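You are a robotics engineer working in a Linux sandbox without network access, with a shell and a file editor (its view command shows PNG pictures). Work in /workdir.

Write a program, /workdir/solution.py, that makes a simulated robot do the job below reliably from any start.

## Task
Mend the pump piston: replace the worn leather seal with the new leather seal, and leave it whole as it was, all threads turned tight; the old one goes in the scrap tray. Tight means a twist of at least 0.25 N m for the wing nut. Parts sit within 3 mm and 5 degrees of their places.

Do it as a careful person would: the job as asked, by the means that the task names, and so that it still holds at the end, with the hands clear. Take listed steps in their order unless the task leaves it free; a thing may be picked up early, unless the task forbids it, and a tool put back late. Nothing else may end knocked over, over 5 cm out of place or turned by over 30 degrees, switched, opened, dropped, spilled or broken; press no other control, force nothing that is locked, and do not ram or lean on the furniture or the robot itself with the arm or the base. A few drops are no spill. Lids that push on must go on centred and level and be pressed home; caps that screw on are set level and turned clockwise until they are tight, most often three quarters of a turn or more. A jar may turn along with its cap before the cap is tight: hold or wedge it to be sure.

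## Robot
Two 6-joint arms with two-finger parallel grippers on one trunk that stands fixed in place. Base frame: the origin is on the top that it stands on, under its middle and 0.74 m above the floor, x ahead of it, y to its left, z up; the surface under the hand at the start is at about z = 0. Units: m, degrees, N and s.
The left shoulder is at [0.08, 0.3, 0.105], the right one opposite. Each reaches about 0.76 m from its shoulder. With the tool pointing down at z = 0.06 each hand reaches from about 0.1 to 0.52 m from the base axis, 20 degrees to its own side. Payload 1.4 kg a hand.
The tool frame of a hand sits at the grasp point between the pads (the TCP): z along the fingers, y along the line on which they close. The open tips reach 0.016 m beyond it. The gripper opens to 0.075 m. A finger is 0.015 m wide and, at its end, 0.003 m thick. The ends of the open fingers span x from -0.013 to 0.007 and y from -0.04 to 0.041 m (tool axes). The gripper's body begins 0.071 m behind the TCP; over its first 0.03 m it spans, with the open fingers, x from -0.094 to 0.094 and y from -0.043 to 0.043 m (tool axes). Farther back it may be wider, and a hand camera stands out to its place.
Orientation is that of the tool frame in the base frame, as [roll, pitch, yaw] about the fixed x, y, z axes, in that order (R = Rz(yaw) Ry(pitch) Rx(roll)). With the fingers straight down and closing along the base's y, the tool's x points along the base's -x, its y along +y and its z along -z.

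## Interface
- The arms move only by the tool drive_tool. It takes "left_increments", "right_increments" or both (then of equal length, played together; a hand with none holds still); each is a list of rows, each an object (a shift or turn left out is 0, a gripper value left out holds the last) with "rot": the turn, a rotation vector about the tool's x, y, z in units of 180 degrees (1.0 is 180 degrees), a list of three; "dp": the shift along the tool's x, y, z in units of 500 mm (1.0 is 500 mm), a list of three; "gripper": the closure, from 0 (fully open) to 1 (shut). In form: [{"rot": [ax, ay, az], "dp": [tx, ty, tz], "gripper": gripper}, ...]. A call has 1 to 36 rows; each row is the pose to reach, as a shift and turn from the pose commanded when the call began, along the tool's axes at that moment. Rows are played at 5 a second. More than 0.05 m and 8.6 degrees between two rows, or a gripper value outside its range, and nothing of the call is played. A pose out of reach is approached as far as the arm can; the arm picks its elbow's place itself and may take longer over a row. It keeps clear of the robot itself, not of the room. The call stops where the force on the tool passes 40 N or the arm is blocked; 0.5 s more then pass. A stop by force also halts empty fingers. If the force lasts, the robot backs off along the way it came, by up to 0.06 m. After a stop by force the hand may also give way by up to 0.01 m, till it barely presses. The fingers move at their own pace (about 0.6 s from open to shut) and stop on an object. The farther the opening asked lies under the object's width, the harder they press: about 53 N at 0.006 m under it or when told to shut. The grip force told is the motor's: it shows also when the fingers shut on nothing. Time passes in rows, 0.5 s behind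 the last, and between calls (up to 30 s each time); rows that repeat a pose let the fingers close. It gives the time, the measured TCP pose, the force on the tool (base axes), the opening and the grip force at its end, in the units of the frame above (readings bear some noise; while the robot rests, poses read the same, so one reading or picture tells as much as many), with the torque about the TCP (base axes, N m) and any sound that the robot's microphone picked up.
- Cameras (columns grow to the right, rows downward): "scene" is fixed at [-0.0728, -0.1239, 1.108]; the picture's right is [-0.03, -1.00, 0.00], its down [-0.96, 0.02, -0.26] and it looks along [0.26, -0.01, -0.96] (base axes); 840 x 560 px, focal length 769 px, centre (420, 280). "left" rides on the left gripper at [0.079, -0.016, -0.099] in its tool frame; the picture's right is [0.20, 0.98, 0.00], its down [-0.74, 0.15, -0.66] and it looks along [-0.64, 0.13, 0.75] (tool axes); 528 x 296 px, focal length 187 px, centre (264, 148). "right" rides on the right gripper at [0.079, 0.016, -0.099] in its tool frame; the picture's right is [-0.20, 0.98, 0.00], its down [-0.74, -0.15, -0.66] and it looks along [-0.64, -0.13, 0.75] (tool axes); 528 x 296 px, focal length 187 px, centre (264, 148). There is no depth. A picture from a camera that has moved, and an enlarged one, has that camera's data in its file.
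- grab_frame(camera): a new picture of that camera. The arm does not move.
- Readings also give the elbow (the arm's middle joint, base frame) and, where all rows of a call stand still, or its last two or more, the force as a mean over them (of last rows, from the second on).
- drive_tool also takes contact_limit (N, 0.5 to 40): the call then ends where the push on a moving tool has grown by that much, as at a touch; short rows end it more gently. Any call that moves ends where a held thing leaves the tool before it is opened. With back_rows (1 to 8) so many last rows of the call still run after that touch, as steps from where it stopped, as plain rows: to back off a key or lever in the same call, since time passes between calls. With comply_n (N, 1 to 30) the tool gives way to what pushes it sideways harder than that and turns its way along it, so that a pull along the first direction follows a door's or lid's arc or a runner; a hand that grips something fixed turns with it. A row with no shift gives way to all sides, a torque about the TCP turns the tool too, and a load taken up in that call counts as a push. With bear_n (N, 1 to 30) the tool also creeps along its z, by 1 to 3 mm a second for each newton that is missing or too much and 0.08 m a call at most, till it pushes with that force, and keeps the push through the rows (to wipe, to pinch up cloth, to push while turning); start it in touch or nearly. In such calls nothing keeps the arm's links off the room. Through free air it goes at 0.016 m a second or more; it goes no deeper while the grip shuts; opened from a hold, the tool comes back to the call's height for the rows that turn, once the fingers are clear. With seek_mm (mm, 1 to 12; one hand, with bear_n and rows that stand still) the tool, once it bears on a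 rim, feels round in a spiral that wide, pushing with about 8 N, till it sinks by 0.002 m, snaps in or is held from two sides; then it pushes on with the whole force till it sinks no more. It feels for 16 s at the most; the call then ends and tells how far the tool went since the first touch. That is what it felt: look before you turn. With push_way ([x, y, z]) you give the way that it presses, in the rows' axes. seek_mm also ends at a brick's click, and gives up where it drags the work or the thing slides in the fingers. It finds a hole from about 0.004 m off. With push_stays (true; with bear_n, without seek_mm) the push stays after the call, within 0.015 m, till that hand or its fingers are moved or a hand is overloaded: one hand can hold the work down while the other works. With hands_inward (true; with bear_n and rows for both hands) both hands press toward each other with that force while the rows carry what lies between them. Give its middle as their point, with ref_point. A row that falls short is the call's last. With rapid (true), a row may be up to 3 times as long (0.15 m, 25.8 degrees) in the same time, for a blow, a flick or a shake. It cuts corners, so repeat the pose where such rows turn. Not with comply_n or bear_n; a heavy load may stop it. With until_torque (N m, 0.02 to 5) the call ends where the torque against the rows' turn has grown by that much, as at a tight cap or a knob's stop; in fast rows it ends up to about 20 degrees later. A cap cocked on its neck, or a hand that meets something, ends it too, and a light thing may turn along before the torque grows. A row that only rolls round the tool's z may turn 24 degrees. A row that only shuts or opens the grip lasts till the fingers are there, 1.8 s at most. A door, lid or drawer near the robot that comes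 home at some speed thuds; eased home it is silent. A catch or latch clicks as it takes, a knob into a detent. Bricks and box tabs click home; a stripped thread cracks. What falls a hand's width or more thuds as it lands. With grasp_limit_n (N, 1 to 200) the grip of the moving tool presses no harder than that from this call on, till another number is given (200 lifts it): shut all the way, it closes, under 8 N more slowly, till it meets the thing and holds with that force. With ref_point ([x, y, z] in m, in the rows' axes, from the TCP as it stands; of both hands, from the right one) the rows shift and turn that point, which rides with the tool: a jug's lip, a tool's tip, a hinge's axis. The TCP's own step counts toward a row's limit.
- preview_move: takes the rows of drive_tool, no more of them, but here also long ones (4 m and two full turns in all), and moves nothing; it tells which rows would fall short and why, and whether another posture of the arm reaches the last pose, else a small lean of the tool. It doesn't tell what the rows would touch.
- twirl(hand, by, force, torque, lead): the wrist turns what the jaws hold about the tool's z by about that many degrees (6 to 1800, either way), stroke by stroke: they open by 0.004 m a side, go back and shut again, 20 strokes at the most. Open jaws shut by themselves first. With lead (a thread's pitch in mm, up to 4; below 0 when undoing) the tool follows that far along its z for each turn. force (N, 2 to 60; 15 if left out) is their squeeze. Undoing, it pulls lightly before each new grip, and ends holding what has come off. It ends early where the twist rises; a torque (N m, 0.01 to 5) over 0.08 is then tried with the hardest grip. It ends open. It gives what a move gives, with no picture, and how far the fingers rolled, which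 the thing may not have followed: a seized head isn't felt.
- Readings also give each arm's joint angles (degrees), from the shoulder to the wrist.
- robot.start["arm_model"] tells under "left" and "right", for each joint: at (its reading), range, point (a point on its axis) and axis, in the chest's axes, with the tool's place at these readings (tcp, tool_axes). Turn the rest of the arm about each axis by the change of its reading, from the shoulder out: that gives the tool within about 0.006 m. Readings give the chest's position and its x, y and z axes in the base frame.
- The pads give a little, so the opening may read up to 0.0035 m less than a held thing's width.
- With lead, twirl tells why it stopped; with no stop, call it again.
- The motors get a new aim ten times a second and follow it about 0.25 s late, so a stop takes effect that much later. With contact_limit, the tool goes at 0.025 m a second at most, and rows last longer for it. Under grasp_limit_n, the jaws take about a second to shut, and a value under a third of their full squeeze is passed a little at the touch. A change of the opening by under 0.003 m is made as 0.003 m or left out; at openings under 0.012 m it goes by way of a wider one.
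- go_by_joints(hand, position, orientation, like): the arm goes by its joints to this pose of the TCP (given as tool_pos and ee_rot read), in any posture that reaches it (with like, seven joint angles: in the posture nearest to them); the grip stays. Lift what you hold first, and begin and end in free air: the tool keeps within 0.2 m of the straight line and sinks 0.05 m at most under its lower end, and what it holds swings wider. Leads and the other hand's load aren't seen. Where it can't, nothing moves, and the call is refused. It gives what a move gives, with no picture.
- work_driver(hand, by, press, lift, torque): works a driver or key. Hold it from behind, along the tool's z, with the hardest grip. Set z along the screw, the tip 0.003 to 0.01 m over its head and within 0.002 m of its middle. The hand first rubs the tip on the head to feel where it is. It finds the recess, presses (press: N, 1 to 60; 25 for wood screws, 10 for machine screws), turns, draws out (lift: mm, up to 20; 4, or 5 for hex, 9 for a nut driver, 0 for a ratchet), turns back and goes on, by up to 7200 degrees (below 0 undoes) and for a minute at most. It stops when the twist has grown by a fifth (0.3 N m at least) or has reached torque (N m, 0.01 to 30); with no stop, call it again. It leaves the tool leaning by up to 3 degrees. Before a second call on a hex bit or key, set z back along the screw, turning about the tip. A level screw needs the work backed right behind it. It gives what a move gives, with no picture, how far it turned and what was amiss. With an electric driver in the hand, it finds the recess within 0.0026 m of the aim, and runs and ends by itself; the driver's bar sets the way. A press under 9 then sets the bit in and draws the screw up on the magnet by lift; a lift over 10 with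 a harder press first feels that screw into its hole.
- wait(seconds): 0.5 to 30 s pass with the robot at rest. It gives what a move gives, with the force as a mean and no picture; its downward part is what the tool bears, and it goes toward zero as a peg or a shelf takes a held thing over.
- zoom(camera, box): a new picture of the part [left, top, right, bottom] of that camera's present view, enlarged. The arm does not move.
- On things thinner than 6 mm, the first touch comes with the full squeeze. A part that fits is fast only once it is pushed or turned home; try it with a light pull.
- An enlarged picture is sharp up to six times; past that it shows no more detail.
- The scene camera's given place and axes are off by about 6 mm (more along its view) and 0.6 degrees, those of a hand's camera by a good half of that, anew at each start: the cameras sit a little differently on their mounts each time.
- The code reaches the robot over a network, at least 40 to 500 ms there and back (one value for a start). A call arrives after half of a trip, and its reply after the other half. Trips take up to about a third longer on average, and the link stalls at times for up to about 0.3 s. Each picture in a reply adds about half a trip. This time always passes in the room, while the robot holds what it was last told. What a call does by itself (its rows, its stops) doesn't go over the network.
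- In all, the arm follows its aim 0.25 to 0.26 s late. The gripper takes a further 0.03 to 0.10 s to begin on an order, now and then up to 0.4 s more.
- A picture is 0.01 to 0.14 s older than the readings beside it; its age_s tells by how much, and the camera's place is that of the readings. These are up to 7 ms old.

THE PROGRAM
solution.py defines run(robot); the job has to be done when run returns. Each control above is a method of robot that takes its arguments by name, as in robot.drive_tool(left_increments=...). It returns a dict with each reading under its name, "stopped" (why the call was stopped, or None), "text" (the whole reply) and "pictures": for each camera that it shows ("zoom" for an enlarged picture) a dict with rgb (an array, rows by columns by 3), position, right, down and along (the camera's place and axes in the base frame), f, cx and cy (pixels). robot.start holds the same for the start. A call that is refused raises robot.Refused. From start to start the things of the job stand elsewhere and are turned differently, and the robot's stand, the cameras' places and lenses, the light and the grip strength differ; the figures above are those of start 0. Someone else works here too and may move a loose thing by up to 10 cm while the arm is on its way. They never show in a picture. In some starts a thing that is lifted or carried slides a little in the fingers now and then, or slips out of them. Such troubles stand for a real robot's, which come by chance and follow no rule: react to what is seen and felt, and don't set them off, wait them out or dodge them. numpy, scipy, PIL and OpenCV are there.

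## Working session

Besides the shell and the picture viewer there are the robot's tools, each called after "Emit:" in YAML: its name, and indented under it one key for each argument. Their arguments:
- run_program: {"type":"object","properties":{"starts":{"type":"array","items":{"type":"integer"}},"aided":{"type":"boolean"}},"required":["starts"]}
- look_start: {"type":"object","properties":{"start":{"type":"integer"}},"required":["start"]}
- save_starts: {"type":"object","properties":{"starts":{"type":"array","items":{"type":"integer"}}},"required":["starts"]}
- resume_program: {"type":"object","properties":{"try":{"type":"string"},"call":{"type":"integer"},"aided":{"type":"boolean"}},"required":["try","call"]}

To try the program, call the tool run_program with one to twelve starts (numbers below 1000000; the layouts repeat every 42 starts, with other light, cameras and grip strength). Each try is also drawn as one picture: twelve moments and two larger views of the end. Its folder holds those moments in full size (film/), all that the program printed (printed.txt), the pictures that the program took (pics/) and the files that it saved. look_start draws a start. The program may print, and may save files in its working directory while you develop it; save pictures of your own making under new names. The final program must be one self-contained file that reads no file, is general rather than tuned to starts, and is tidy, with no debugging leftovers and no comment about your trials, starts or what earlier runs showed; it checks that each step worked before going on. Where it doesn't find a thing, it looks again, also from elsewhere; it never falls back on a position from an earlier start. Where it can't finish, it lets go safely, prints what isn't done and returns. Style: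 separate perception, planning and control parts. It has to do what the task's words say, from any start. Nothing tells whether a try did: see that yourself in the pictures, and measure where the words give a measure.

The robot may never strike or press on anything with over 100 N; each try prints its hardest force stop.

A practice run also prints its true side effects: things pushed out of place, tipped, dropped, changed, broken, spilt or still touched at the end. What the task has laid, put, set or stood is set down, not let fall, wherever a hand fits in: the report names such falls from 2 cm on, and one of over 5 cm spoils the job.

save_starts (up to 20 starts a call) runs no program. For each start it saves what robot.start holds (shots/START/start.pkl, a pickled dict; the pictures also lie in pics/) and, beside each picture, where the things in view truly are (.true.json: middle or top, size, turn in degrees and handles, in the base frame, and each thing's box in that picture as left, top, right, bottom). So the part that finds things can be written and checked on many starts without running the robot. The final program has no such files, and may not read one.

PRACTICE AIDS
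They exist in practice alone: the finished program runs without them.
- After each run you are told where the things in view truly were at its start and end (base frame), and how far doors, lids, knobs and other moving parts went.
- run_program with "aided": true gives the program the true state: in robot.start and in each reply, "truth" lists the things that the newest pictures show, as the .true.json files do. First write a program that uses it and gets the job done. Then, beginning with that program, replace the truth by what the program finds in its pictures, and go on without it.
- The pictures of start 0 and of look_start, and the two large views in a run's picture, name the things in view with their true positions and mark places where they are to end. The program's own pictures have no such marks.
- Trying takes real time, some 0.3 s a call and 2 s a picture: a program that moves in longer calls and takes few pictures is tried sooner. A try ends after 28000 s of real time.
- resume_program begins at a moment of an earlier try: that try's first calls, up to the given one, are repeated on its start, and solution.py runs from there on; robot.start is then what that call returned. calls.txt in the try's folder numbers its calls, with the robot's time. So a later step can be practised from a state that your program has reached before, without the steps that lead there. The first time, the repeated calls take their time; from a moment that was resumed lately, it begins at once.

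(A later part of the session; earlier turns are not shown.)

```bash
cd /workdir; cat src/85_nut.py src/90_job.py
```

```text
class NutTurner:
    """Turns the wing nut on the rod by half turns of one hand, which grips it across its wings.

    way is 1 to undo the nut and -1 to do it up."""

    MOST_STROKES = 40
    FREE = ROD_TOP - 4.7 * MM
    TIGHT_TWIST, BINDING_TWIST = 0.6, 0.4  # as the wrist's motor reads them, with its own friction

    def __init__(self, hand, way):
        self.hand, self.arm, self.bench = hand, hand.arm, hand.bench
        self.grip = NUT_GRIP
        self.way = way
        self.middle = bearing(self.arm, self.bench.rod())
        self.end = self.middle + way * np.pi / 2
        self.foot = self.bench.rod()
        self.height, self.yaw = ROD_TOP, self.middle

    def pose_at(self, yaw, press=0.0):
        return turning_pose(self.arm, self.foot + UP * (self.height - press), yaw, self.grip)

    def hand_yaw(self):
        return self.middle + wrap(heading((self.arm.pose @ self.grip.pose)[:3, 0]) - self.middle)

    def swing(self, to, step, press=0.0):
        """The joint angles that turn the hand about the rod to a heading."""
        start = self.hand_yaw()
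        yaws = np.linspace(start, to, int(abs(to - start) / step) + 2)[1:]
        return [self.arm.solve(self.pose_at(yaw, press)) for yaw in yaws]

    def look(self, heights, yaws):
        self.foot, pose = self.hand.see_on_rod(NUT, heights, yaws)
        if pose is None:
            self.bench.lost.add(NUT)
            raise Setback("the wing nut does not show on the rod")
        self.height = pose[2, 3] - self.foot[2]
        self.yaw += wrap(heading(pose[:3, 0]) - self.yaw, np.pi)

    def approach(self):
        """Brings the open fingers down beside the nut, and sees how it stands."""
        self.height = self.bench.height_of(NUT) + 5 * MM
        pose = self.pose_at(self.middle)
        self.hand.travel(self.hand.backed_off(pose))
        self.hand.slide(pose, free=True)
        self.yaw = self.middle - self.way * 15 * DEG
        self.look(NUT.seat + np.arange(0, 10, 3) * MM, np.arange(0, 180, 10) * DEG)

    def seize(self):
        """Turns the open hand to the wings and grips them."""
        arm = self.arm
        for _ in range(3):
            self.hand.check(arm.glide(self.swing(self.yaw, 21 * DEG), rapid=True))
            self.look([self.height], [self.yaw])
            if abs(self.hand_yaw() - self.yaw) < 5 * DEG:
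                break
        wings = self.foot + UP * (self.height + NUT.waist)
        self.hand.check(arm.trim(apply(self.grip.pose, UP * NUT.waist), wings, 1.8 * MM))
        if arm.shut(NUT.squeeze) or not self.hand.holds(self.grip):
            raise Setback("the fingers missed the nut's wings")

    def note_turn(self, start):
        """Follows the nut through a turn that the hand has made from a heading."""
        turned_by = self.hand_yaw() - start
        self.yaw += turned_by
        self.height += THREAD_LEAD * turned_by / (2 * np.pi)
        if not self.hand.holds(self.grip):
            raise Setback("the wings slid out of the fingers")

    def stroke(self, step, press=0.0, **options):
        """Turns the nut to the end of the hand's swing. Tells whether the twist stopped it."""
        start = self.hand_yaw()
        stopped = self.arm.glide(self.swing(self.end, step, press), free=False, rapid=step > 8 * DEG, **options)
        self.note_turn(start)
        if stopped and "torque" not in stopped:
            raise Setback(f"the turning hand stopped: {stopped}")
        return bool(stopped)

    def let_go(self):
        self.hand.check(self.arm.set_gap(OPEN))
        self.yaw -= self.way * np.pi

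    def lifts_off(self):
        """Pulls lightly at the nut, and takes it clear of the rod if it comes."""
        arm = self.arm
        rest = arm.pose[2, 3]
        held = inverse(arm.pose) @ frame(turn_z(self.yaw), self.foot + UP * self.height)
        self.hand.check(arm.glide([arm.solve(self.pose_at(self.hand_yaw(), -10 * MM))], free=False))
        if arm.pose[2, 3] - rest < 4 * MM:
            return False
        arm.part, arm.grip = NUT, Grip(BY_WINGS, frame(self.grip.pose[:3, :3], held[:3, 3] * [1, 0, 1]))
        del self.bench.poses[NUT]
        self.height = ROD_TOP + LIFT_OFF
        self.hand.slide(self.pose_at(self.hand_yaw()))
        self.hand.lift(self.foot[2] + self.height)
        return True

    def unscrew(self):
        self.approach()
        for count in range(self.MOST_STROKES):
            self.seize()
            self.stroke(21 * DEG if count else 6 * DEG)
            if self.height > self.FREE and self.lifts_off():
                return
            self.let_go()
        raise Setback("the wing nut does not come off")

    def start(self):
        """Sets the held nut on the rod's end and gives it its first turn."""
        arm = self.arm
        self.yaw = self.middle + 30 * DEG
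        self.foot = self.hand.start_on_rod(self.yaw, 4 * MM)
        self.height = arm.load_pose[2, 3] - self.foot[2]
        self.grip = arm.grip
        self.stroke(6 * DEG, press=4 * MM)
        self.hand.let_go()

    def wrench(self, twist):
        """Turns the nut on by small steps. Tells whether it withstood a twist before the swing ended."""
        arm, start = self.arm, self.hand_yaw()
        withstood = False
        for aim in np.arange(start - 3 * DEG, self.end - 8 * DEG, -2.5 * DEG):
            self.hand.check(arm.play([arm.solve(self.pose_at(aim))] * 3))
            withstood = -arm.pose[:3, 2] @ arm.reading("ft_torque") > twist
            if withstood or not self.hand.holds(self.grip):
                break
        self.note_turn(start)
        return withstood

    def screw_down(self):
        """Runs the nut down, slows before it seats, and twists it tight.

        Tells whether that worked; it does not where the thread fails to catch, or binds."""
        self.approach()
        for count in range(self.MOST_STROKES):
            self.seize()
            near, loose = self.height < NUT.seat + 2.7 * MM, self.height > self.FREE - MM
            if loose and count > 6:
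                break
            step = 3 * DEG if near else 8 * DEG if loose else 21 * DEG
            if self.stroke(step, press=3 * MM * loose, until_torque=0.2 if near else 0.35):
                if self.wrench(self.TIGHT_TWIST if near else self.BINDING_TWIST):
                    self.withdraw()
                    return near and self.bench.is_seated(NUT)
            self.let_go()
        self.withdraw()
        return False

    def withdraw(self):
        """Eases off, lets go of the nut and notes how it stands."""
        self.hand.check(self.arm.play([self.arm.joints]) or self.arm.set_gap(OPEN))
        self.look([self.height], [self.yaw])
        self.hand.slide(self.hand.backed_off(self.arm.pose))


# ======================================================================== the job

class Job:
    """Does, one after another, whichever step the state of the bench calls for."""

    MOST_SETBACKS = 14
    MOST_STEPS = 70
    MOST_MOVES = 6
    OLD_STACK = [WORN_SEAL, FOLLOWER, SPACER, NUT]
    NEW_STACK = [NEW_SEAL, FOLLOWER, SPACER, NUT]
    BENCH_MIDDLE, BENCH_RADIUS = np.array([0.3, 0.0, 0.0]), 0.65

    def __init__(self, robot):
        self.bench = Bench()
        self.scene = Camera(robot, "scene")
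        self.refusal = robot.Refused
        left, right = Arm(robot, "left"), Arm(robot, "right")
        self.hands = [Hand(left, right, self.bench), Hand(right, left, self.bench)]
        self.fitter = None
        self.moves, self.failed_grips, self.failed_spots = Counter(), Counter(), []
        self.asides = deque([-60, 0, 30, -30, 60])
        self.tight = self.inspected = False

    # ---- finding things

    def scene_picture(self, points=None):
        """A view from the fixed camera. A whole one also tells what has changed, and what is bare."""
        view = self.scene.picture(self.scene.whole.pose, points)
        if points is None and self.bench.views:
            view.earlier, self.bench.vacancy = self.bench.views[-1], Vacancy(view)
        return view

    def clear_view(self):
        for hand in self.hands:
            hand.stow()

    def outlooks(self):
        """Cameras that overlook the bench, each with what stands in its way: the fixed one as things
        are and with the arms aside, then each hand's from several sides."""
        def fixed():
            return self.scene_picture, Group([arm_shape(hand.arm, hand.arm.joints) for hand in self.hands])

        yield fixed()
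        if not all(hand.stowed for hand in self.hands):
            self.clear_view()
            yield fixed()
        for hand in sorted(self.hands, key=lambda hand: hand is not self.fitter):
            for swing in (-55, 0, 55):
                hand.fold(hand.LOOKOUT + np.eye(6)[0] * swing * DEG)
                yield hand.arm.picture, hand.arm.cover()
            yield fixed()
            hand.stow()

    def search_bench(self, thing, shape=None, outlooks=None):
        """Looks for a thing all over the bench, from so many outlooks. Tells whether it showed."""
        bench = self.bench
        for picture, cover in itertools.islice(self.outlooks(), outlooks):
            cover = Group([cover, bench.cover(thing)])
            sighting = search(picture, upright(thing), self.BENCH_MIDDLE, self.BENCH_RADIUS, cover, shape)
            if sighting:
                form, pose = sighting
                bench.stand(form, shifted(pose, -UP * pose[2, 3]))
                return True
        return False

    def survey(self):
        """Finds the piston, the things for the job and what stands in the way."""
        bench = self.bench
        assembled = Group([PISTON.shape, *((part.shape, frame(None, UP * part.seat))
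                                           for part in (WORN_SEAL, FOLLOWER, SPACER))])
        for thing, shape in ((PISTON, assembled), (NEW_SEAL, None), (TRAY, None)):
            if thing not in bench.poses and not self.search_bench(thing, shape):
                raise Setback(f"the {thing.name} is nowhere to be seen")
            for part in self.OLD_STACK:
                bench.poses[part] = shifted(bench.poses[PISTON], UP * part.seat)
        self.clear_view()
        bench.views = [self.scene.whole, self.scene_picture()]
        self.search_bench(TRAY, outlooks=1)
        self.search_bench(LEAFLET, outlooks=1)
        self.fitter = self.best_at_nut()

    def find_piston(self):
        """Finds the piston anew. Its topmost part is then in doubt, and so are the arms' errors."""
        bench = self.bench
        before, stack = bench.poses[PISTON], bench.stack()
        if not self.search_bench(PISTON, bench.piston_shape()):
            raise Setback("the piston is nowhere to be seen")
        for part in stack:
            bench.poses[part] = bench.poses[PISTON] @ inverse(before) @ bench.poses[part]
        bench.lost.update(stack[-1:])
        for hand in self.hands:
            hand.arm.model.sightings.clear()
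        self.fitter = self.best_at_nut()

    def find(self, thing):
        """Looks for a lost thing: on the rod, where it was last, and then all over the bench."""
        bench = self.bench
        place = bench.poses[thing][:3, 3]
        hand = self.call(min(self.hands, key=lambda hand: (hand.stowed, hand is not self.fitter)))
        self.asides.rotate(-1)
        if isinstance(thing, Part) and np.linalg.norm((place - bench.rod())[:2]) < 150 * MM:
            if hand.view_from_above(bench.rod(70 * MM), 220 * MM, self.asides):
                heights = np.arange(thing.seat, ROD_TOP + MM, 4 * MM)
                yaws = np.arange(0, thing.symmetry + DEG, 10 * DEG)
                if hand.see_on_rod(thing, heights, yaws, least=0.57)[1] is not None:
                    return
        bench.poses[thing] = shifted(bench.poses[thing], -UP * place[2])
        in_view = hand.view_from_above(place * [1, 1, 0], 260 * MM, self.asides)
        self.scene_picture()
        if not (in_view and hand.see_on_table(thing) or self.search_bench(thing)):
            raise Setback(f"the {thing.name} is nowhere to be seen")

    # ---- choosing

    def best_at_nut(self):
        rod = self.bench.rod()
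        return min(self.hands, key=lambda hand: (strain_at_nut(hand.arm, rod),
                                                 np.linalg.norm(hand.arm.chain.base - rod)))

    def call(self, hand):
        """Gives a hand the bench to itself, ready for fine work."""
        for other in self.hands:
            if other is not hand:
                other.stow()
        if len(hand.arm.model.sightings) < 3:
            hand.calibrate()
        return hand

    def parking_stations(self, hand, part):
        """Places where a hand may leave a part, within easy reach of the hand that needs it next."""
        bench, receiver = self.bench, self.fitter
        if part is WORN_SEAL:
            receiver = min(self.hands, key=lambda h: np.linalg.norm(h.arm.chain.base - bench.poses[TRAY][:3, 3]))
        obstacles = receiver.obstacles(without=[part])
        for spot in itertools.islice(parking_spots(bench, receiver.arm, part, obstacles), 60):
            yaws = nut_headings(receiver.arm, spot, obstacles) if part is NUT else None
            if yaws != [] and all(np.linalg.norm(spot - failed) > 45 * MM for failed in self.failed_spots):
                yield Station(spot, 30 * MM, hand.obstacles(without=[part]), yaws)

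    def hands_near(self, part):
        """The hands, without one that would have to reach much farther for a part than the other."""
        merits = [steadiness(hand.arm, self.bench.poses[part][:3, 3]) for hand in self.hands]
        return [hand for hand, merit in zip(self.hands, merits) if merit > max(merits) / 2]

    def has_failed(self, hand, grip):
        return self.failed_grips[hand, grip.attitude] >= 2

    def take(self, hand, part, grip):
        """Lets a hand take a part, and keeps count if that fails."""
        self.call(hand)
        self.failed_grips[hand, grip.attitude] += 1
        hand.take(part, grip)
        self.failed_grips.clear()

    def pick_up(self, part, goals_of, hands, pitches=PITCHES):
        """Takes a part with the hand and the grip that best carry it to one of its goals.

        Gives that hand, or None if none of them can."""
        options = []
        for hand in hands:
            source = hand.station_of(part)
            for goal, hold, pitch in itertools.product(goals_of(hand), part.holds, pitches):
                grip = grip_of(hold, pitch)
                if not self.has_failed(hand, grip):
                    merit = carry_merit(hand.arm, grip, source, goal) * (1 - 1.2 * abs(pitch))
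                    options.append((merit * (1 if hand.arm.model.sightings else 0.5), hand, grip))
        merit, hand, grip = max(options, key=lambda option: option[0], default=(0, None, None))
        if merit <= 0:
            return None
        self.take(hand, part, grip)
        return hand

    # ---- steps

    def park(self, hand):
        """Puts the held part on a bare place of the table."""
        arm, part = hand.arm, hand.arm.part
        hand.see_held()
        best = (0.0, None)
        for station in self.parking_stations(hand, part):
            merit, yaw = best_yaw(arm, arm.grip, station)
            merit *= steadiness(arm, station.position)
            if merit > best[0] and hand.way_to(hand.above(station, yaw)) is not None:
                best = merit, station
            if best[0] > 0.6:
                break
        if best[1] is None:
            raise Setback(f"there is no room to put the {part.name} aside")
        self.failed_spots.append(best[1].position)
        hand.set_down(best[1])
        self.failed_spots.clear()

    def count_move(self, part):
        self.moves[part.name] += 1
        if self.moves[part.name] > self.MOST_MOVES:
            raise Setback(f"moving the {part.name} about does not help")

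    def stand_up(self, lying):
        """Turns a toppled part as far upright as a hand can, and sets it down to settle on its foot."""
        self.count_move(lying)
        stations = {hand: list(self.parking_stations(hand, lying))[::3] for hand in self.hands}
        moves = [(*move, hand) for hand in self.hands
                 for move in righting_moves(hand.arm, lying, hand.station_of(lying))]
        for _, grip, raised, raised_grip, hand in sorted(moves, key=lambda move: -move[0]):
            arm = hand.arm
            if not self.has_failed(hand, grip) and any(
                    best_yaw(arm, raised_grip, station)[0] > 0.3 for station in stations[hand]):
                self.take(hand, lying, grip)
                arm.part = raised
                arm.grip = Grip(grip.hold, arm.grip.pose @ inverse(grip.pose) @ raised_grip.pose)
                return self.park(hand)
        self.bench.lost.add(lying)
        raise Setback(f"no hand can take the toppled {lying.name}")

    def put_aside(self, part):
        """Takes a part off the rod, or from an awkward place, to a handy one."""
        def goals_of(hand):
            return itertools.islice(self.parking_stations(hand, part), 0, None, 9)

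        self.count_move(part)
        if part is NUT and part in self.bench.stack():
            hand, self.tight = self.call(self.fitter), False
            NutTurner(hand, 1).unscrew()
        else:
            hand = (self.pick_up(part, goals_of, self.hands)
                    or self.pick_up(part, goals_of, self.hands, BACKWARD_PITCHES))
            if hand is None:
                self.bench.lost.add(part)
                raise Setback(f"no hand can take the {part.name}")
        self.park(hand)

    def scrap(self, part):
        """Takes a part to the tray."""
        def goals_of(hand):
            return tray_stations(self.bench, hand.arm, hand.obstacles(without=[part]))

        hand = self.pick_up(part, goals_of, self.hands_near(part))
        if hand is None:
            return self.put_aside(part)
        hand.see_held()
        if not (hand.view_from_above(self.bench.poses[TRAY][:3, 3], 300 * MM) and hand.see_on_table(TRAY)):
            raise Setback("the tray does not show")
        hand.set_down(max(goals_of(hand), key=lambda goal: best_yaw(hand.arm, hand.arm.grip, goal)))

    def fit(self, part):
        """Takes a part to its seat on the rod."""
        hand = self.pick_up(part, lambda hand: [hand.rod_station(part, part.seat)], self.hands_near(part))
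        if hand is None:
            return self.put_aside(part)
        hand.see_held()
        hand.put_on_rod()

    def start_nut(self):
        hand = self.call(self.fitter)
        if self.has_failed(hand, NUT_GRIP) or best_yaw(hand.arm, NUT_GRIP, hand.station_of(NUT))[0] <= 0:
            return self.put_aside(NUT)
        self.take(hand, NUT, NUT_GRIP)
        hand.see_held()
        NutTurner(hand, -1).start()

    def tighten(self):
        self.tight = NutTurner(self.call(self.fitter), -1).screw_down()
        if not self.tight:
            print("The wing nut does not run down to its seat; taking it off to start it again.")
            self.put_aside(NUT)

    def inspect(self):
        """Looks from above whether the worn seal still lies in the tray."""
        self.clear_view()
        known = {thing: self.bench.poses[thing] for thing in (TRAY, WORN_SEAL)}
        if not all(self.search_bench(thing, outlooks=1) for thing in known):
            self.bench.poses.update(known)
        self.inspected = True

    def next_step(self):
        """The step to take now, with its arguments; None when the job is done."""
        bench = self.bench
        if self.fitter is None:
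            return self.survey, ()
        if PISTON in bench.lost:
            return self.find_piston, ()
        for hand in self.hands:
            if hand.arm.part:
                return self.park, (hand,)
        if bench.lost:
            return self.find, (next(iter(bench.lost)),)
        for thing in bench.poses:
            if isinstance(thing, Toppled):
                return self.stand_up, (thing,)
        stack = bench.stack()
        in_order = all(part is wanted and (part is NUT or bench.is_seated(part))
                       for part, wanted in zip(stack, self.NEW_STACK))
        if not in_order:
            return (self.scrap if stack[-1] is WORN_SEAL else self.put_aside), (stack[-1],)
        if not bench.is_in_tray(WORN_SEAL):
            return self.scrap, (WORN_SEAL,)
        if len(stack) < 3:
            return self.fit, (self.NEW_STACK[len(stack)],)
        if NUT not in stack:
            return self.start_nut, ()
        if not self.tight:
            return self.tighten, ()
        return None if self.inspected else (self.inspect, ())

    def attempt(self, action, *arguments):
        """Does something, and tells whether it went without a setback."""
        try:
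            action(*arguments)
        except (Setback, self.refusal) as setback:
            print(f"Setback: {setback}")
            return False
        return True

    def work(self):
        """Takes steps until the job is done or there have been too many setbacks. Tells which."""
        setbacks = 0
        for _ in range(self.MOST_STEPS):
            step = self.next_step()
            if step is None:
                return True
            if not self.attempt(step[0], *step[1]):
                setbacks += 1
                for hand in self.hands:
                    if not hand.stowed:
                        self.attempt(hand.retreat)
            if setbacks >= self.MOST_SETBACKS:
                break
        return False

    def give_up(self):
        """Puts down what is held, and says what is left to do."""
        bench = self.bench
        for hand in self.hands:
            if hand.arm.part and not self.attempt(self.park, hand):
                self.attempt(hand.put_down_anyhow)
        if self.fitter is None:
            return print("Not done: the things for the job were not found, so nothing was touched.")
        left = [f"the {part.name} is not on its seat" for part in self.NEW_STACK
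                if part in bench.lost or not bench.is_seated(part)]
        if WORN_SEAL in bench.lost or not bench.is_in_tray(WORN_SEAL):
            left.append("the worn seal is not in the scrap tray")
        if not self.tight:
            left.append("the wing nut has not been turned tight")
        print("Not done: " + "; ".join(left or ["the last look at the work"]) + ".")


def run(robot):
    job = Job(robot)
    if job.work():
        print("Done: the new seal is fitted, the wing nut is tight and the worn seal lies in the tray.")
    else:
        job.give_up()
    for hand in job.hands:
        job.attempt(hand.stow)
```

```bash
cd /workdir; cat src/00_head.py src/40_things.py src/45_hand.py; cat dev/mkresume.sh; cat dev/harness.py; cat dev/lg.sh
```

```text
"""Mend the pump piston: swap the worn leather seal for the new one."""

import copy
import itertools
from collections import Counter, deque
from dataclasses import dataclass, replace
from functools import cache, cached_property

import cv2
import numpy as np
from scipy.optimize import least_squares
from scipy.spatial import ConvexHull
from scipy.spatial.transform import Rotation


# ======================================================================== the things

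@dataclass(frozen=True)
class Colour:
    """Called with a view, it tells from 0 to 1 how much each pixel shows this colour."""

    tint: tuple
    spread: tuple

    def __call__(self, view):
        return 1 / (1 + (np.square((view.tints - self.tint) / self.spread).sum(2) / 4) ** 2)


GREEN = Colour((0.0, 0.0, 0.0), (0.04, 0.06, 0.5))
BLACK = Colour((0.12, 0.13, -0.5), (0.04, 0.06, 0.3))
WHITE = Colour((0.16, 0.09, 0.55), (0.05, 0.08, 0.25))
BROWN = Colour((0.26, -0.05, -0.53), (0.06, 0.08, 0.3))
BRASS = Colour((0.39, -0.55, -0.3), (0.12, 0.22, 0.6))
TAN = Colour((0.47, -0.26, 0.05), (0.08, 0.11, 0.3))
RED = Colour((1.05, 0.0, -0.35), (0.25, 0.18, 0.4))


def ground(view):
    """The table, or the tray's floor."""
    return np.maximum(GREEN(view), RED(view))


def open_table(view):
    """The table, where nothing else is close by."""
    return cv2.erode(cv2.GaussianBlur(GREEN(view), (0, 0), 1), np.ones((13, 13)))


def polish(view):
    """Bright steel mirrors what is around it, and shows only by its many edges."""
    return np.clip(cv2.GaussianBlur(np.max(view.edge_maps, axis=0), (0, 0), 2.5) / 2 - 0.25, 0, 1)


def change(view):
    """How much each pixel differs from an earlier view of the same camera."""
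    contrast = np.linalg.norm(view.smooth - view.earlier.smooth, axis=2)
    return np.clip(cv2.GaussianBlur(contrast, (0, 0), 4) / 20 - 0.25, 0, 1)


@dataclass(eq=False)
class Thing:
    """probes are colours, each with the points where it should show. symmetry is the turn after
    which the thing looks the same, 0 if it is round. grid is the step of a search for it."""

    name: str
    shape: Shape
    probes: list
    symmetry: float
    grid: float


@dataclass(frozen=True)
class Hold:
    """Where the jaws take a part: the width that they close on, how far they open for it, how high
    over its foot they end, and their heading on it."""

    width: float
    opening: float
    tips: float
    heading: float = 0.0


@dataclass(eq=False)
class Part(Thing):
    """A thing that goes on the rod. seat is the height of its foot there, and waist the height at
    which it is widest. The first of its holds is the usual one, and squeeze is the jaws' force.
    rests are the ways in which it may lie or lean after a fall, each a tilt and a roll in degrees."""

    radius: float
    seat: float
    waist: float
    holds: tuple
    squeeze: float
    rests: tuple


@dataclass(eq=False)
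class Toppled(Part):
    """A part that lies tilted on the table, as a thing of its own. lie is the part's pose in it."""

    part: Part
    tilt: int
    roll: int
    lie: np.ndarray


def upright(thing):
    return thing.part if isinstance(thing, Toppled) else thing


def edge_points(thing):
    return np.vstack([points for points, _ in thing.shape.edges(UP)])


@cache
def toppled(part, tilt, roll):
    """A part rolled about its own axis and tilted about y. It is held across its waist; but a nut
    that has rolled onto one wing is held by the upper halves of its hub's two faces."""
    middle = HUB.high / 2 if roll else part.waist
    lie = frame(turn([0, tilt * DEG, 0]) @ turn_z(roll * DEG)) @ frame(None, -UP * middle)
    height = -apply(lie, edge_points(part))[:, 2].min()
    lie = shifted(lie, UP * height)
    hold = (Hold(HUB.high + 2 * MM, 42 * MM, height - MM, np.pi / 2) if roll
            else Hold(2 * part.radius, OPEN, max(height - 7 * MM, -MM)))
    changes = dict(shape=Group([(part.shape, lie)]), symmetry=2 * np.pi if tilt % 180 else part.symmetry,
                   holds=(hold, replace(hold, heading=hold.heading + np.pi)))
    return Toppled(**(vars(part) | changes), part=part, tilt=tilt, roll=roll, lie=lie)


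def lattice(xs, ys, zs):
    return np.array(list(itertools.product(xs, ys, zs)), float) * MM


def rounds(*radii_and_heights):
    return np.array([(along(angle) * radius + UP * height) * MM for radius, height in radii_and_heights
                     for angle in np.arange(10) * np.pi / 5])


def border(half_x, half_y, height):
    return np.vstack([lattice((-half_x, half_x), np.linspace(-0.7, 0.7, 4) * half_y, [height]),
                      lattice(np.linspace(-0.7, 0.7, 4) * half_x, (-half_y, half_y), [height])])


def bolt_head(x, y):
    rim = [(x + 5.9 * np.cos(a), y + 5.9 * np.sin(a)) for a in np.arange(7) * np.pi / 3]
    return Group([Wire([(*corner, 14) for corner in rim]),
                  Block([(*corner, z) for corner in rim for z in (10, 14)])])


def wing(side):
    profile = [(9, 1.3), (15.9, 3.3), (24.2, 13.3), (24, 19.2), (21.1, 23), (13.4, 21.4), (9.4, 13.2)]
    faces = [[(x, side * y, z) for y, z in profile] for x in (-1.9, 1.9)]
    return Group([Block(faces[0] + faces[1]), Wire(faces[0]), Wire(faces[1])])


def on_board(shares, ys):
    """Points on the leaflet's sloping face, by their share of its height."""
    return np.array([(-96 + 136 * share, y, 265 * share) for share in shares for y in ys])


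OPEN = 75 * MM
ROD_TOP = 127 * MM
THREAD_LEAD = 1.5 * MM
TRAY_FLOOR = 4 * MM

PISTON = Thing("piston", Group([
    Slab(45, 65, 10, 3), *(bolt_head(x, y) for x in (-32, 32) for y in (-52, 52)),
    box((-26, 26), (-29, 29), (10, 37)), Tube(0, 5, 30, 126), Tube(0, 4, 126, 127),
    Tube(0, 28, 46, 52), Tube(0, 17.7, 52, 65), Tube(0, 28, 65, 72)]),
    [(BLACK, border(37, 57, 8)), (GREEN, border(62, 82, 5)), (BRASS, rounds((20, 80), (27, 60)))],
    symmetry=np.pi, grid=10 * MM)

TRAY = Thing("scrap tray", Slab(54.3, 65.4, 30, 2.5, corner=10),
             [(RED, np.vstack([border(47, 57, 15), rounds((20, 15))])), (GREEN, border(72, 82, 15))],
             symmetry=np.pi, grid=10 * MM)

TRAY_WALLS = Group([box((side * 50, side * 55), (-65, 65), (0, 30)) for side in (1, -1)]
                   + [box((-55, 55), (side * 60, side * 65), (0, 30)) for side in (1, -1)])

BOARD = on_board((0, 1), (-210, 210))[[0, 1, 3, 2, 0]]
LEAFLET = Thing("leaflet", Group([Wire(BOARD), Block([*BOARD, (96, -210, 0), (96, 210, 0)])]),
                [(WHITE, on_board((0.06, 0.25, 0.5), np.linspace(-195, 195, 10)) * MM),
                 (GREEN, np.vstack([lattice([-115], np.linspace(-200, 200, 10), [0]),
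                                    lattice((-85, -55), (-235, 235), [0])]))],
                symmetry=np.pi, grid=20 * MM)

ANY_TILT = tuple((tilt, 0) for tilt in range(15, 181, 15))
SEAL_SHAPE = Group([Tube(26.6, 30, 3, 17, taper=1.3), Tube(5.5, 25.5, 0, 4.4)])
WORN_SEAL, NEW_SEAL = (
    Part(name, SEAL_SHAPE, [(colour, rounds((13, 9), (24, 9))), (ground, rounds((42, 9)))], 0, 5 * MM,
         radius=30 * MM, seat=72 * MM, waist=10 * MM, holds=(Hold(60 * MM, OPEN, 4 * MM),), squeeze=15,
         rests=ANY_TILT)
    for name, colour in (("worn seal", BROWN), ("new seal", TAN)))

FOLLOWER = Part("follower", Group([Tube(5.5, 24.5, 1.8, 6), Tube(5.5, 12, 6, 26)]),
                [(BRASS, rounds((19, 4), (9, 15))), (ground, rounds((36, 4)))], 0, 5 * MM,
                radius=25 * MM, seat=76 * MM, waist=3.5 * MM, holds=(Hold(24 * MM, 38 * MM, 12 * MM),),
                squeeze=40, rests=ANY_TILT)

SPACER = Part("spacer", Tube(5.5, 17.2, 0, 12),
              [(WHITE, rounds((12, 9))), (ground, rounds((27, 6)))], 0, 4 * MM,
              radius=17 * MM, seat=102 * MM, waist=6 * MM, holds=(Hold(34 * MM, 54 * MM, 3 * MM),),
              squeeze=40, rests=ANY_TILT[:6])

HUB = Tube(5, 10, 0, 12)
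BY_WINGS, BY_HUB = Hold(49 * MM, 70 * MM, 6 * MM), Hold(20 * MM, 36 * MM, 3 * MM, np.pi / 2)
NUT = Part("wing nut", Group([HUB, wing(1), wing(-1)]),
           [(polish, np.vstack([rounds((7.5, 8)), lattice([0], (-20, -15, 15, 20), (12, 17))])),
            (GREEN, rounds((36, 8)))], np.pi, 5 * MM,
           radius=25 * MM, seat=114 * MM, waist=16 * MM, holds=(BY_WINGS, BY_HUB),
           squeeze=60, rests=((126, 0), (89, 19), (89, -19)))

# ======================================================================== the hand
# Corners in the tool frame, in mm. A finger's y counts outward from its inner face.

DOWNWARD = np.diag([-1.0, 1.0, -1.0])
PAD = np.array([1.0, 0.0, 11.0]) * MM
KNUCKLE = [(-36, 0, -27), (-36, 12, -27), (10, 0, -27), (10, 14, -27)]
FINGER_TIP = [(7, 0, 15.7), (7, 2.7, 15.7), (-4.5, 0, 15.7), (-4.5, 2.7, 15.7),
              (-18, 0, 0), (-18, 5, 0), (8, 5.2, 0), *KNUCKLE]
FINGER_ROOT = [*KNUCKLE, *itertools.product((-94, 12), (0, 30), (-71, -55))]
FINGER_EDGES = [[(7, 2.7, 15), (7, 5.2, 0), (7, 7.2, -11)], [(7, 0, 15.7), (-4.5, 0, 15.7), (-18, 0, 0)]]
HAND_BODY = [list(itertools.product(*spans)) for spans in (
    ((-94, 8), (-43, 43), (-101, -71)), ((-76, -12), (-32, 32), (-200, -101)),
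    ((-12, 94), (-28, 28), (-120, -86)))]


def on_both_fingers(corners, gap):
    return [(np.array(corners, float) + [0, gap / MM / 2, 0]) * [1, side, 1] for side in (1, -1)]


def finger_edges(gap):
    return Group([Wire(corners) for edge in FINGER_EDGES for corners in on_both_fingers(edge, gap)])


def hand_blocks(gap):
    return [*on_both_fingers(FINGER_TIP, gap), *on_both_fingers(FINGER_ROOT, gap), *HAND_BODY]


def fingers_shape(gap):
    return Group([Block(corners) for corners in hand_blocks(gap)[:5]])


@cache
def hand_points(gap):
    """Points spread through the hand, for telling how near it comes to things."""
    corners = [np.array(block, float) for block in hand_blocks(gap)]
    between = [np.linspace(a, b, int(np.linalg.norm(b - a) / 10) + 2)
               for block in corners for a, b in itertools.combinations(block, 2)]
    points = np.vstack(corners + between)
    return points[np.unique(np.round(points / 14), axis=0, return_index=True)[1]] * MM


@dataclass
class Grip:
    """A hold on a part, with the part's pose in the tool frame."""

    hold: Hold
    pose: np.ndarray

    @property
    def attitude(self):
        """Tells grips apart by how the part is turned in the fingers."""
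        return tuple(self.pose[:3, :3].round(1).flat)


def grip_of(hold, pitch):
    """The grip that the fingers get on a part when they lean by pitch."""
    rotation = turn_z(hold.heading) @ turn([0, -pitch, 0]) @ DOWNWARD
    height = hold.tips + 6 * MM * abs(np.sin(pitch)) + 4.7 * MM * np.cos(pitch)
    return Grip(hold, inverse(frame(rotation, UP * height - rotation @ PAD)))
#!/bin/bash
cd /workdir; printf '%s/state%03d.pkl' $1 $2 > dev/resume.txt; ./build.sh dev/harness.py dev/x4.py


# ---- development harness
import pickle as _pk, time as _time, os as _os, json as _json, glob as _glob, io as _io
np.set_printoptions(precision=2, suppress=True, linewidth=200)
_LOG = open('log.txt', 'w'); _S = dict(clock=0, calls=0, pic=0, depth=0, fits=[], job=None, robot=None)
def log(*a): print('%5.1f #%-3d' % (_S['clock'], _S['calls']) + '  ' * _S['depth'], *a, file=_LOG, flush=True)
class _Spy:
    def __init__(s, r): s.r = r; s.start = r.start; s.Refused = r.Refused
    def __getattr__(s, n):
        f = getattr(s.r, n)
        def g(**k):
            try: r = f(**k)
            except s.Refused as e:
                _S['calls'] += 1; log('REFUSED', n, e); raise
            _S['calls'] += 1; _S['clock'] = r.get('clock', _S['clock'])
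            x = [l for l in r['text'].split('\n') if l and not l.startswith(('clock', 'left_', 'right_', 'chest ', 'left joints allow', 'right joints allow'))]
            if n in ('drive_tool', 'go_by_joints', 'wait') and (x or r['stopped']): log('!!', n, r['stopped'] if str(r['stopped']) not in r['text'] else '', ' | '.join(x)[:400])
            return r
        return g
def _name(shape):
    for t in (PISTON, TRAY, LEAFLET, NEW_SEAL, FOLLOWER, SPACER, NUT):
        if t.shape is shape: return t.name.split()[-1]
    if isinstance(shape, Group) and len(shape.members) == 1 and shape.members[0][0] is not PISTON.shape: return _name(shape.members[0][0]) + '@%.0f' % (angle_between(shape.members[0][1][:3, 2], UP) / DEG)
    return 'stack' if isinstance(shape, Group) and shape.members[0][0] is PISTON.shape else 'fingers'
_match = match; _IMS = {}
def match(view, shape, guesses, spread, cover=Shape(), *a, **k):
    m = _match(view, shape, guesses, spread, cover, *a, **k)
    if not hasattr(view, 'tag'): view.tag = _S['calls']
    if view.tag not in _IMS:
        _IMS.clear(); _IMS[view.tag] = cv2.resize(view.rgb, None, fx=2, fy=2)[..., ::-1].copy(); cv2.imwrite('raw%03d.png' % view.tag, view.rgb[..., ::-1], [cv2.IMWRITE_PNG_COMPRESSION, 1])
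    im = _IMS[view.tag]
    col = (255, 255, 0) if m.support > 0.4 else (0, 0, 255)
    for u in view.project(edges_in_sight(view, shape, m.pose, cover)[0]) * 2: cv2.circle(im, tuple(int(x) for x in np.round((u - 0.5) * 16)), 13, col, -1, cv2.LINE_AA, 4)
    cv2.imwrite('fit%03d.jpg' % view.tag, im)
    g = min(guesses, key=lambda g: np.linalg.norm(difference(m.pose, g) * [1, 1, 1, .03, .03, .03]))
    log('match', _name(shape), 'pic', view.tag, 'sup %.2f seen %.2f' % (m.support, m.seen), 'at', (m.pose[:3, 3] * 1e3).round(1), 'd', (difference(m.pose, g) * ([1e3] * 3 + [57.3] * 3)).round(1))
    _S['fits'].append(dict(tag=view.tag, name=_name(shape), pose=m.pose, guess=g, cam=view.pose, f=view.focal, c=view.centre, support=m.support, tools=[(h.arm.side, h.arm.pose, h.arm.gap, h.arm.part and h.arm.part.name, h.arm.grip and h.arm.grip.pose) for h in _S['job'].hands], poses={t.name: p for t, p in _S['job'].bench.poses.items()}))
    return m
def _fmt(x):
    if isinstance(x, Thing): return x.name + ('@%d/%d' % (x.tilt, x.roll) if isinstance(x, Toppled) else '')
    if isinstance(x, Hand): return x.arm.side
    if isinstance(x, Grip): return 'w%.0f h%.0f p%.0f' % (x.hold.width * 1e3, x.hold.heading / DEG, angle_between(x.pose[:3, 2], -UP) / DEG * -np.sign((x.pose[:3, :3] @ UP)[0]))
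    if isinstance(x, Station): return 'St%s' % (x.position * 1e3).round(0)
    if isinstance(x, np.ndarray): return str(((x[:3, 3] if x.shape == (4, 4) else x) * 1e3).round(1)) if x.shape in ((4, 4), (3,)) else '.'
    if isinstance(x, (tuple, list)): return '(' + ' '.join(map(_fmt, x[:4])) + ')'
    if isinstance(x, float): return '%.3f' % x
    return str(x) if isinstance(x, (int, str, bool, type(None), np.bool_)) else '.'
def _trace(cls, names, after=None):
    for n in names:
        if not hasattr(cls, n): continue
        def wrap_(f, n=n):
            def g(self, *a, **k):
                if after is None: log(n, *map(_fmt, a))
                _S['depth'] += 1; c0 = _S['calls']
                try: r = f(self, *a, **k)
                except Exception as e:
                    _S['depth'] -= 1
                    if not getattr(e, 'told', 0): e.told = 1; log('SETBACK in', n, e)
                    raise
                _S['depth'] -= 1
                if after: log(n, after(self, r, *a, **k))
                elif r is not None: log('->', _fmt(r))
                return r
            return g
        setattr(cls, n, wrap_(getattr(cls, n)))
_ft = lambda s: 'F%s Tz %.2f gap %.1f/%.0f' % (np.round(s.reading('force')), s.reading('ft_torque')[2], s.gap * 1e3, s.reading('grasp_force'))
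_trace(Arm, ['glide'], lambda s, r, path, *a, **k: '%s n%d err %s q %s at %s %s' % (s.side[0], len(path), (difference(s.pose, s.model.pose(path[-1]))[:3] * 1e3).round(1), ((s.joints - path[-1]) / DEG).round(1), (s.pose[:3, 3] * 1e3).round(0), _ft(s)))
_trace(Arm, ['trim'], lambda s, r, p, t, tol: '%s err %s' % (np.linalg.norm((apply(s.pose, p) - t) * [1, 1, .5]) < tol, ((apply(s.pose, p) - t) * 1e3).round(1)))
_trace(Arm, ['set_gap', 'shut'], lambda s, r, *a, **k: _ft(s))
_trace(Hand, ['see_held'], lambda s, r, *a, **k: '%s grip %s tilt %.1f at %s' % (r, (s.arm.grip.pose[:3, 3] * 1e3).round(1), angle_between(s.arm.load_pose[:3, 2], UP) / DEG, (s.arm.load_pose[:3, 3] * 1e3).round(1)))
_trace(NutTurner, ['look'], lambda s, r, *a, **k: 'foot %s height %.2f yaw %.1f hand %.1f' % ((s.foot * 1e3).round(1), s.height * 1e3, (s.yaw - s.middle) / DEG, (s.hand_yaw() - s.middle) / DEG))
_wrench = NutTurner.wrench
def _w(s, twist):
    seq, play = [], s.arm.play
    def p(*a, **k):
        r = play(*a, **k); seq.append('%.0f:%.2f' % ((s.hand_yaw() - s.middle) / DEG, -s.arm.pose[:3, 2] @ s.arm.reading('ft_torque'))); return r
    s.arm.play = p
    try: return _wrench(s, twist)
    finally: del s.arm.play; log('twists', *seq[:3], '..', *seq[3:][-12:])
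NutTurner.wrench = _w
_quiet = ('see_held', 'obstacles', 'check', 'holds', 'travel', 'slide', 'piston_picture', 'station_of', 'rod_station', 'backed_off', 'swing', 'view_from_above', 'see_rod', 'heading_at', 'see_on_rod', 'stack_up', 'call', 'next_step', 'work', 'parking_stations', 'pose_at', 'hand_yaw', 'look', 'seize', 'stroke', 'see_rod_and_held', 'clear_of', 'attempt', 'outlooks', 'scene_picture', 'clear_view', 'fold', 'note_turn', 'locate_rod', 'count_move', 'way_to', 'above', 'best_at_nut', 'has_failed', 'hands_near')
for _c in (Hand, Job, NutTurner): _trace(_c, [n for n in vars(_c) if not n.startswith('_') and callable(getattr(_c, n)) and n not in _quiet and (_c, n) not in ((NutTurner, 'let_go'), (Job, 'take'))])
_G = globals()
class _P(_pk.Pickler):
    def persistent_id(s, o):
        if isinstance(o, _Spy): return 'robot'
        if o is _S['robot'].Refused: return 'refused'
        if isinstance(o, type) and _G.get(o.__name__) is o and o.__module__ == __name__: return o.__name__
        if isinstance(o, Toppled): return (s.persistent_id(o.part), o.tilt, o.roll)
        if isinstance(o, Thing): return next(k for k, v in _G.items() if v is o and k.isupper())
class _U(_pk.Unpickler):
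    def persistent_load(s, i): return _S['robot'] if i == 'robot' else _S['robot'].Refused if i == 'refused' else toppled(_G[i[0]], *(i + (0,))[1:3]) if isinstance(i, tuple) else _G[i]
View.__getstate__ = lambda s: {k: v for k, v in s.__dict__.items() if k not in ('edge_maps', 'tints', 'smooth', 'maps')}
def _set(s, d): s.earlier = None; s.__dict__.update(d); s.maps = {}; s.smooth = cv2.GaussianBlur(s.rgb.astype(np.float32), (0, 0), 0.7)
View.__setstate__ = _set
def checkpoint():
    with open('state%03d.pkl' % _S['calls'], 'wb') as f: _P(f).dump(_S['job'])
    _pk.dump(_S['fits'], open('fits.pkl', 'wb'))
_next = Job.next_step
def _step(self):
    _S['job'] = self; checkpoint(); return _next(self)
Job.next_step = _step
_run = run
def run(robot):
    t = _time.time(); _S['robot'] = spy = _Spy(robot)
    try:
        if robot.start.get('clock', 1) > 0:
            path = open('/workdir/dev/resume.txt').read().strip()
            _S['job'] = job = _U(open('/workdir/runs/' + path, 'rb')).load(); _S['calls'] = int(path[-7:-4]); _S['clock'] = robot.start.get('clock', 0)
            _G.get('experiment', lambda job, robot: job.work())(job, spy)
        else: _run(spy)
    finally:
        _pk.dump(_S['fits'], open('fits.pkl', 'wb')); log('end; real %.0f cpu %.0f' % (_time.time() - t, _time.process_time()))
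        for h in _S['job'].hands: log(h.arm.side, 'errors', h.arm.model.errors / h.arm.model.SPREAD, 'lead', (h.arm.lead / DEG).ravel(), 'break', (h.arm.breakaway / DEG)[:, [1, 3, 4]].ravel())
#!/bin/bash
# lg.sh run from-pattern [n] [width] : compact log
sed -n "/$2/,\$p" /workdir/runs/$1/log.txt | grep -v "match stack\|trim True\|sup 0\.[0-4]\|seen 0\.[0-3]\| stow$\|set_gap\| glide " | sed 's/ q \[[^]]*\]//; s/  */ /g; s/\[ /[/g; s/ \]/]/g; s/\. / /g; s/\.\]/]/g' | cut -c1-${4:-150} | head -${3:-100}
```

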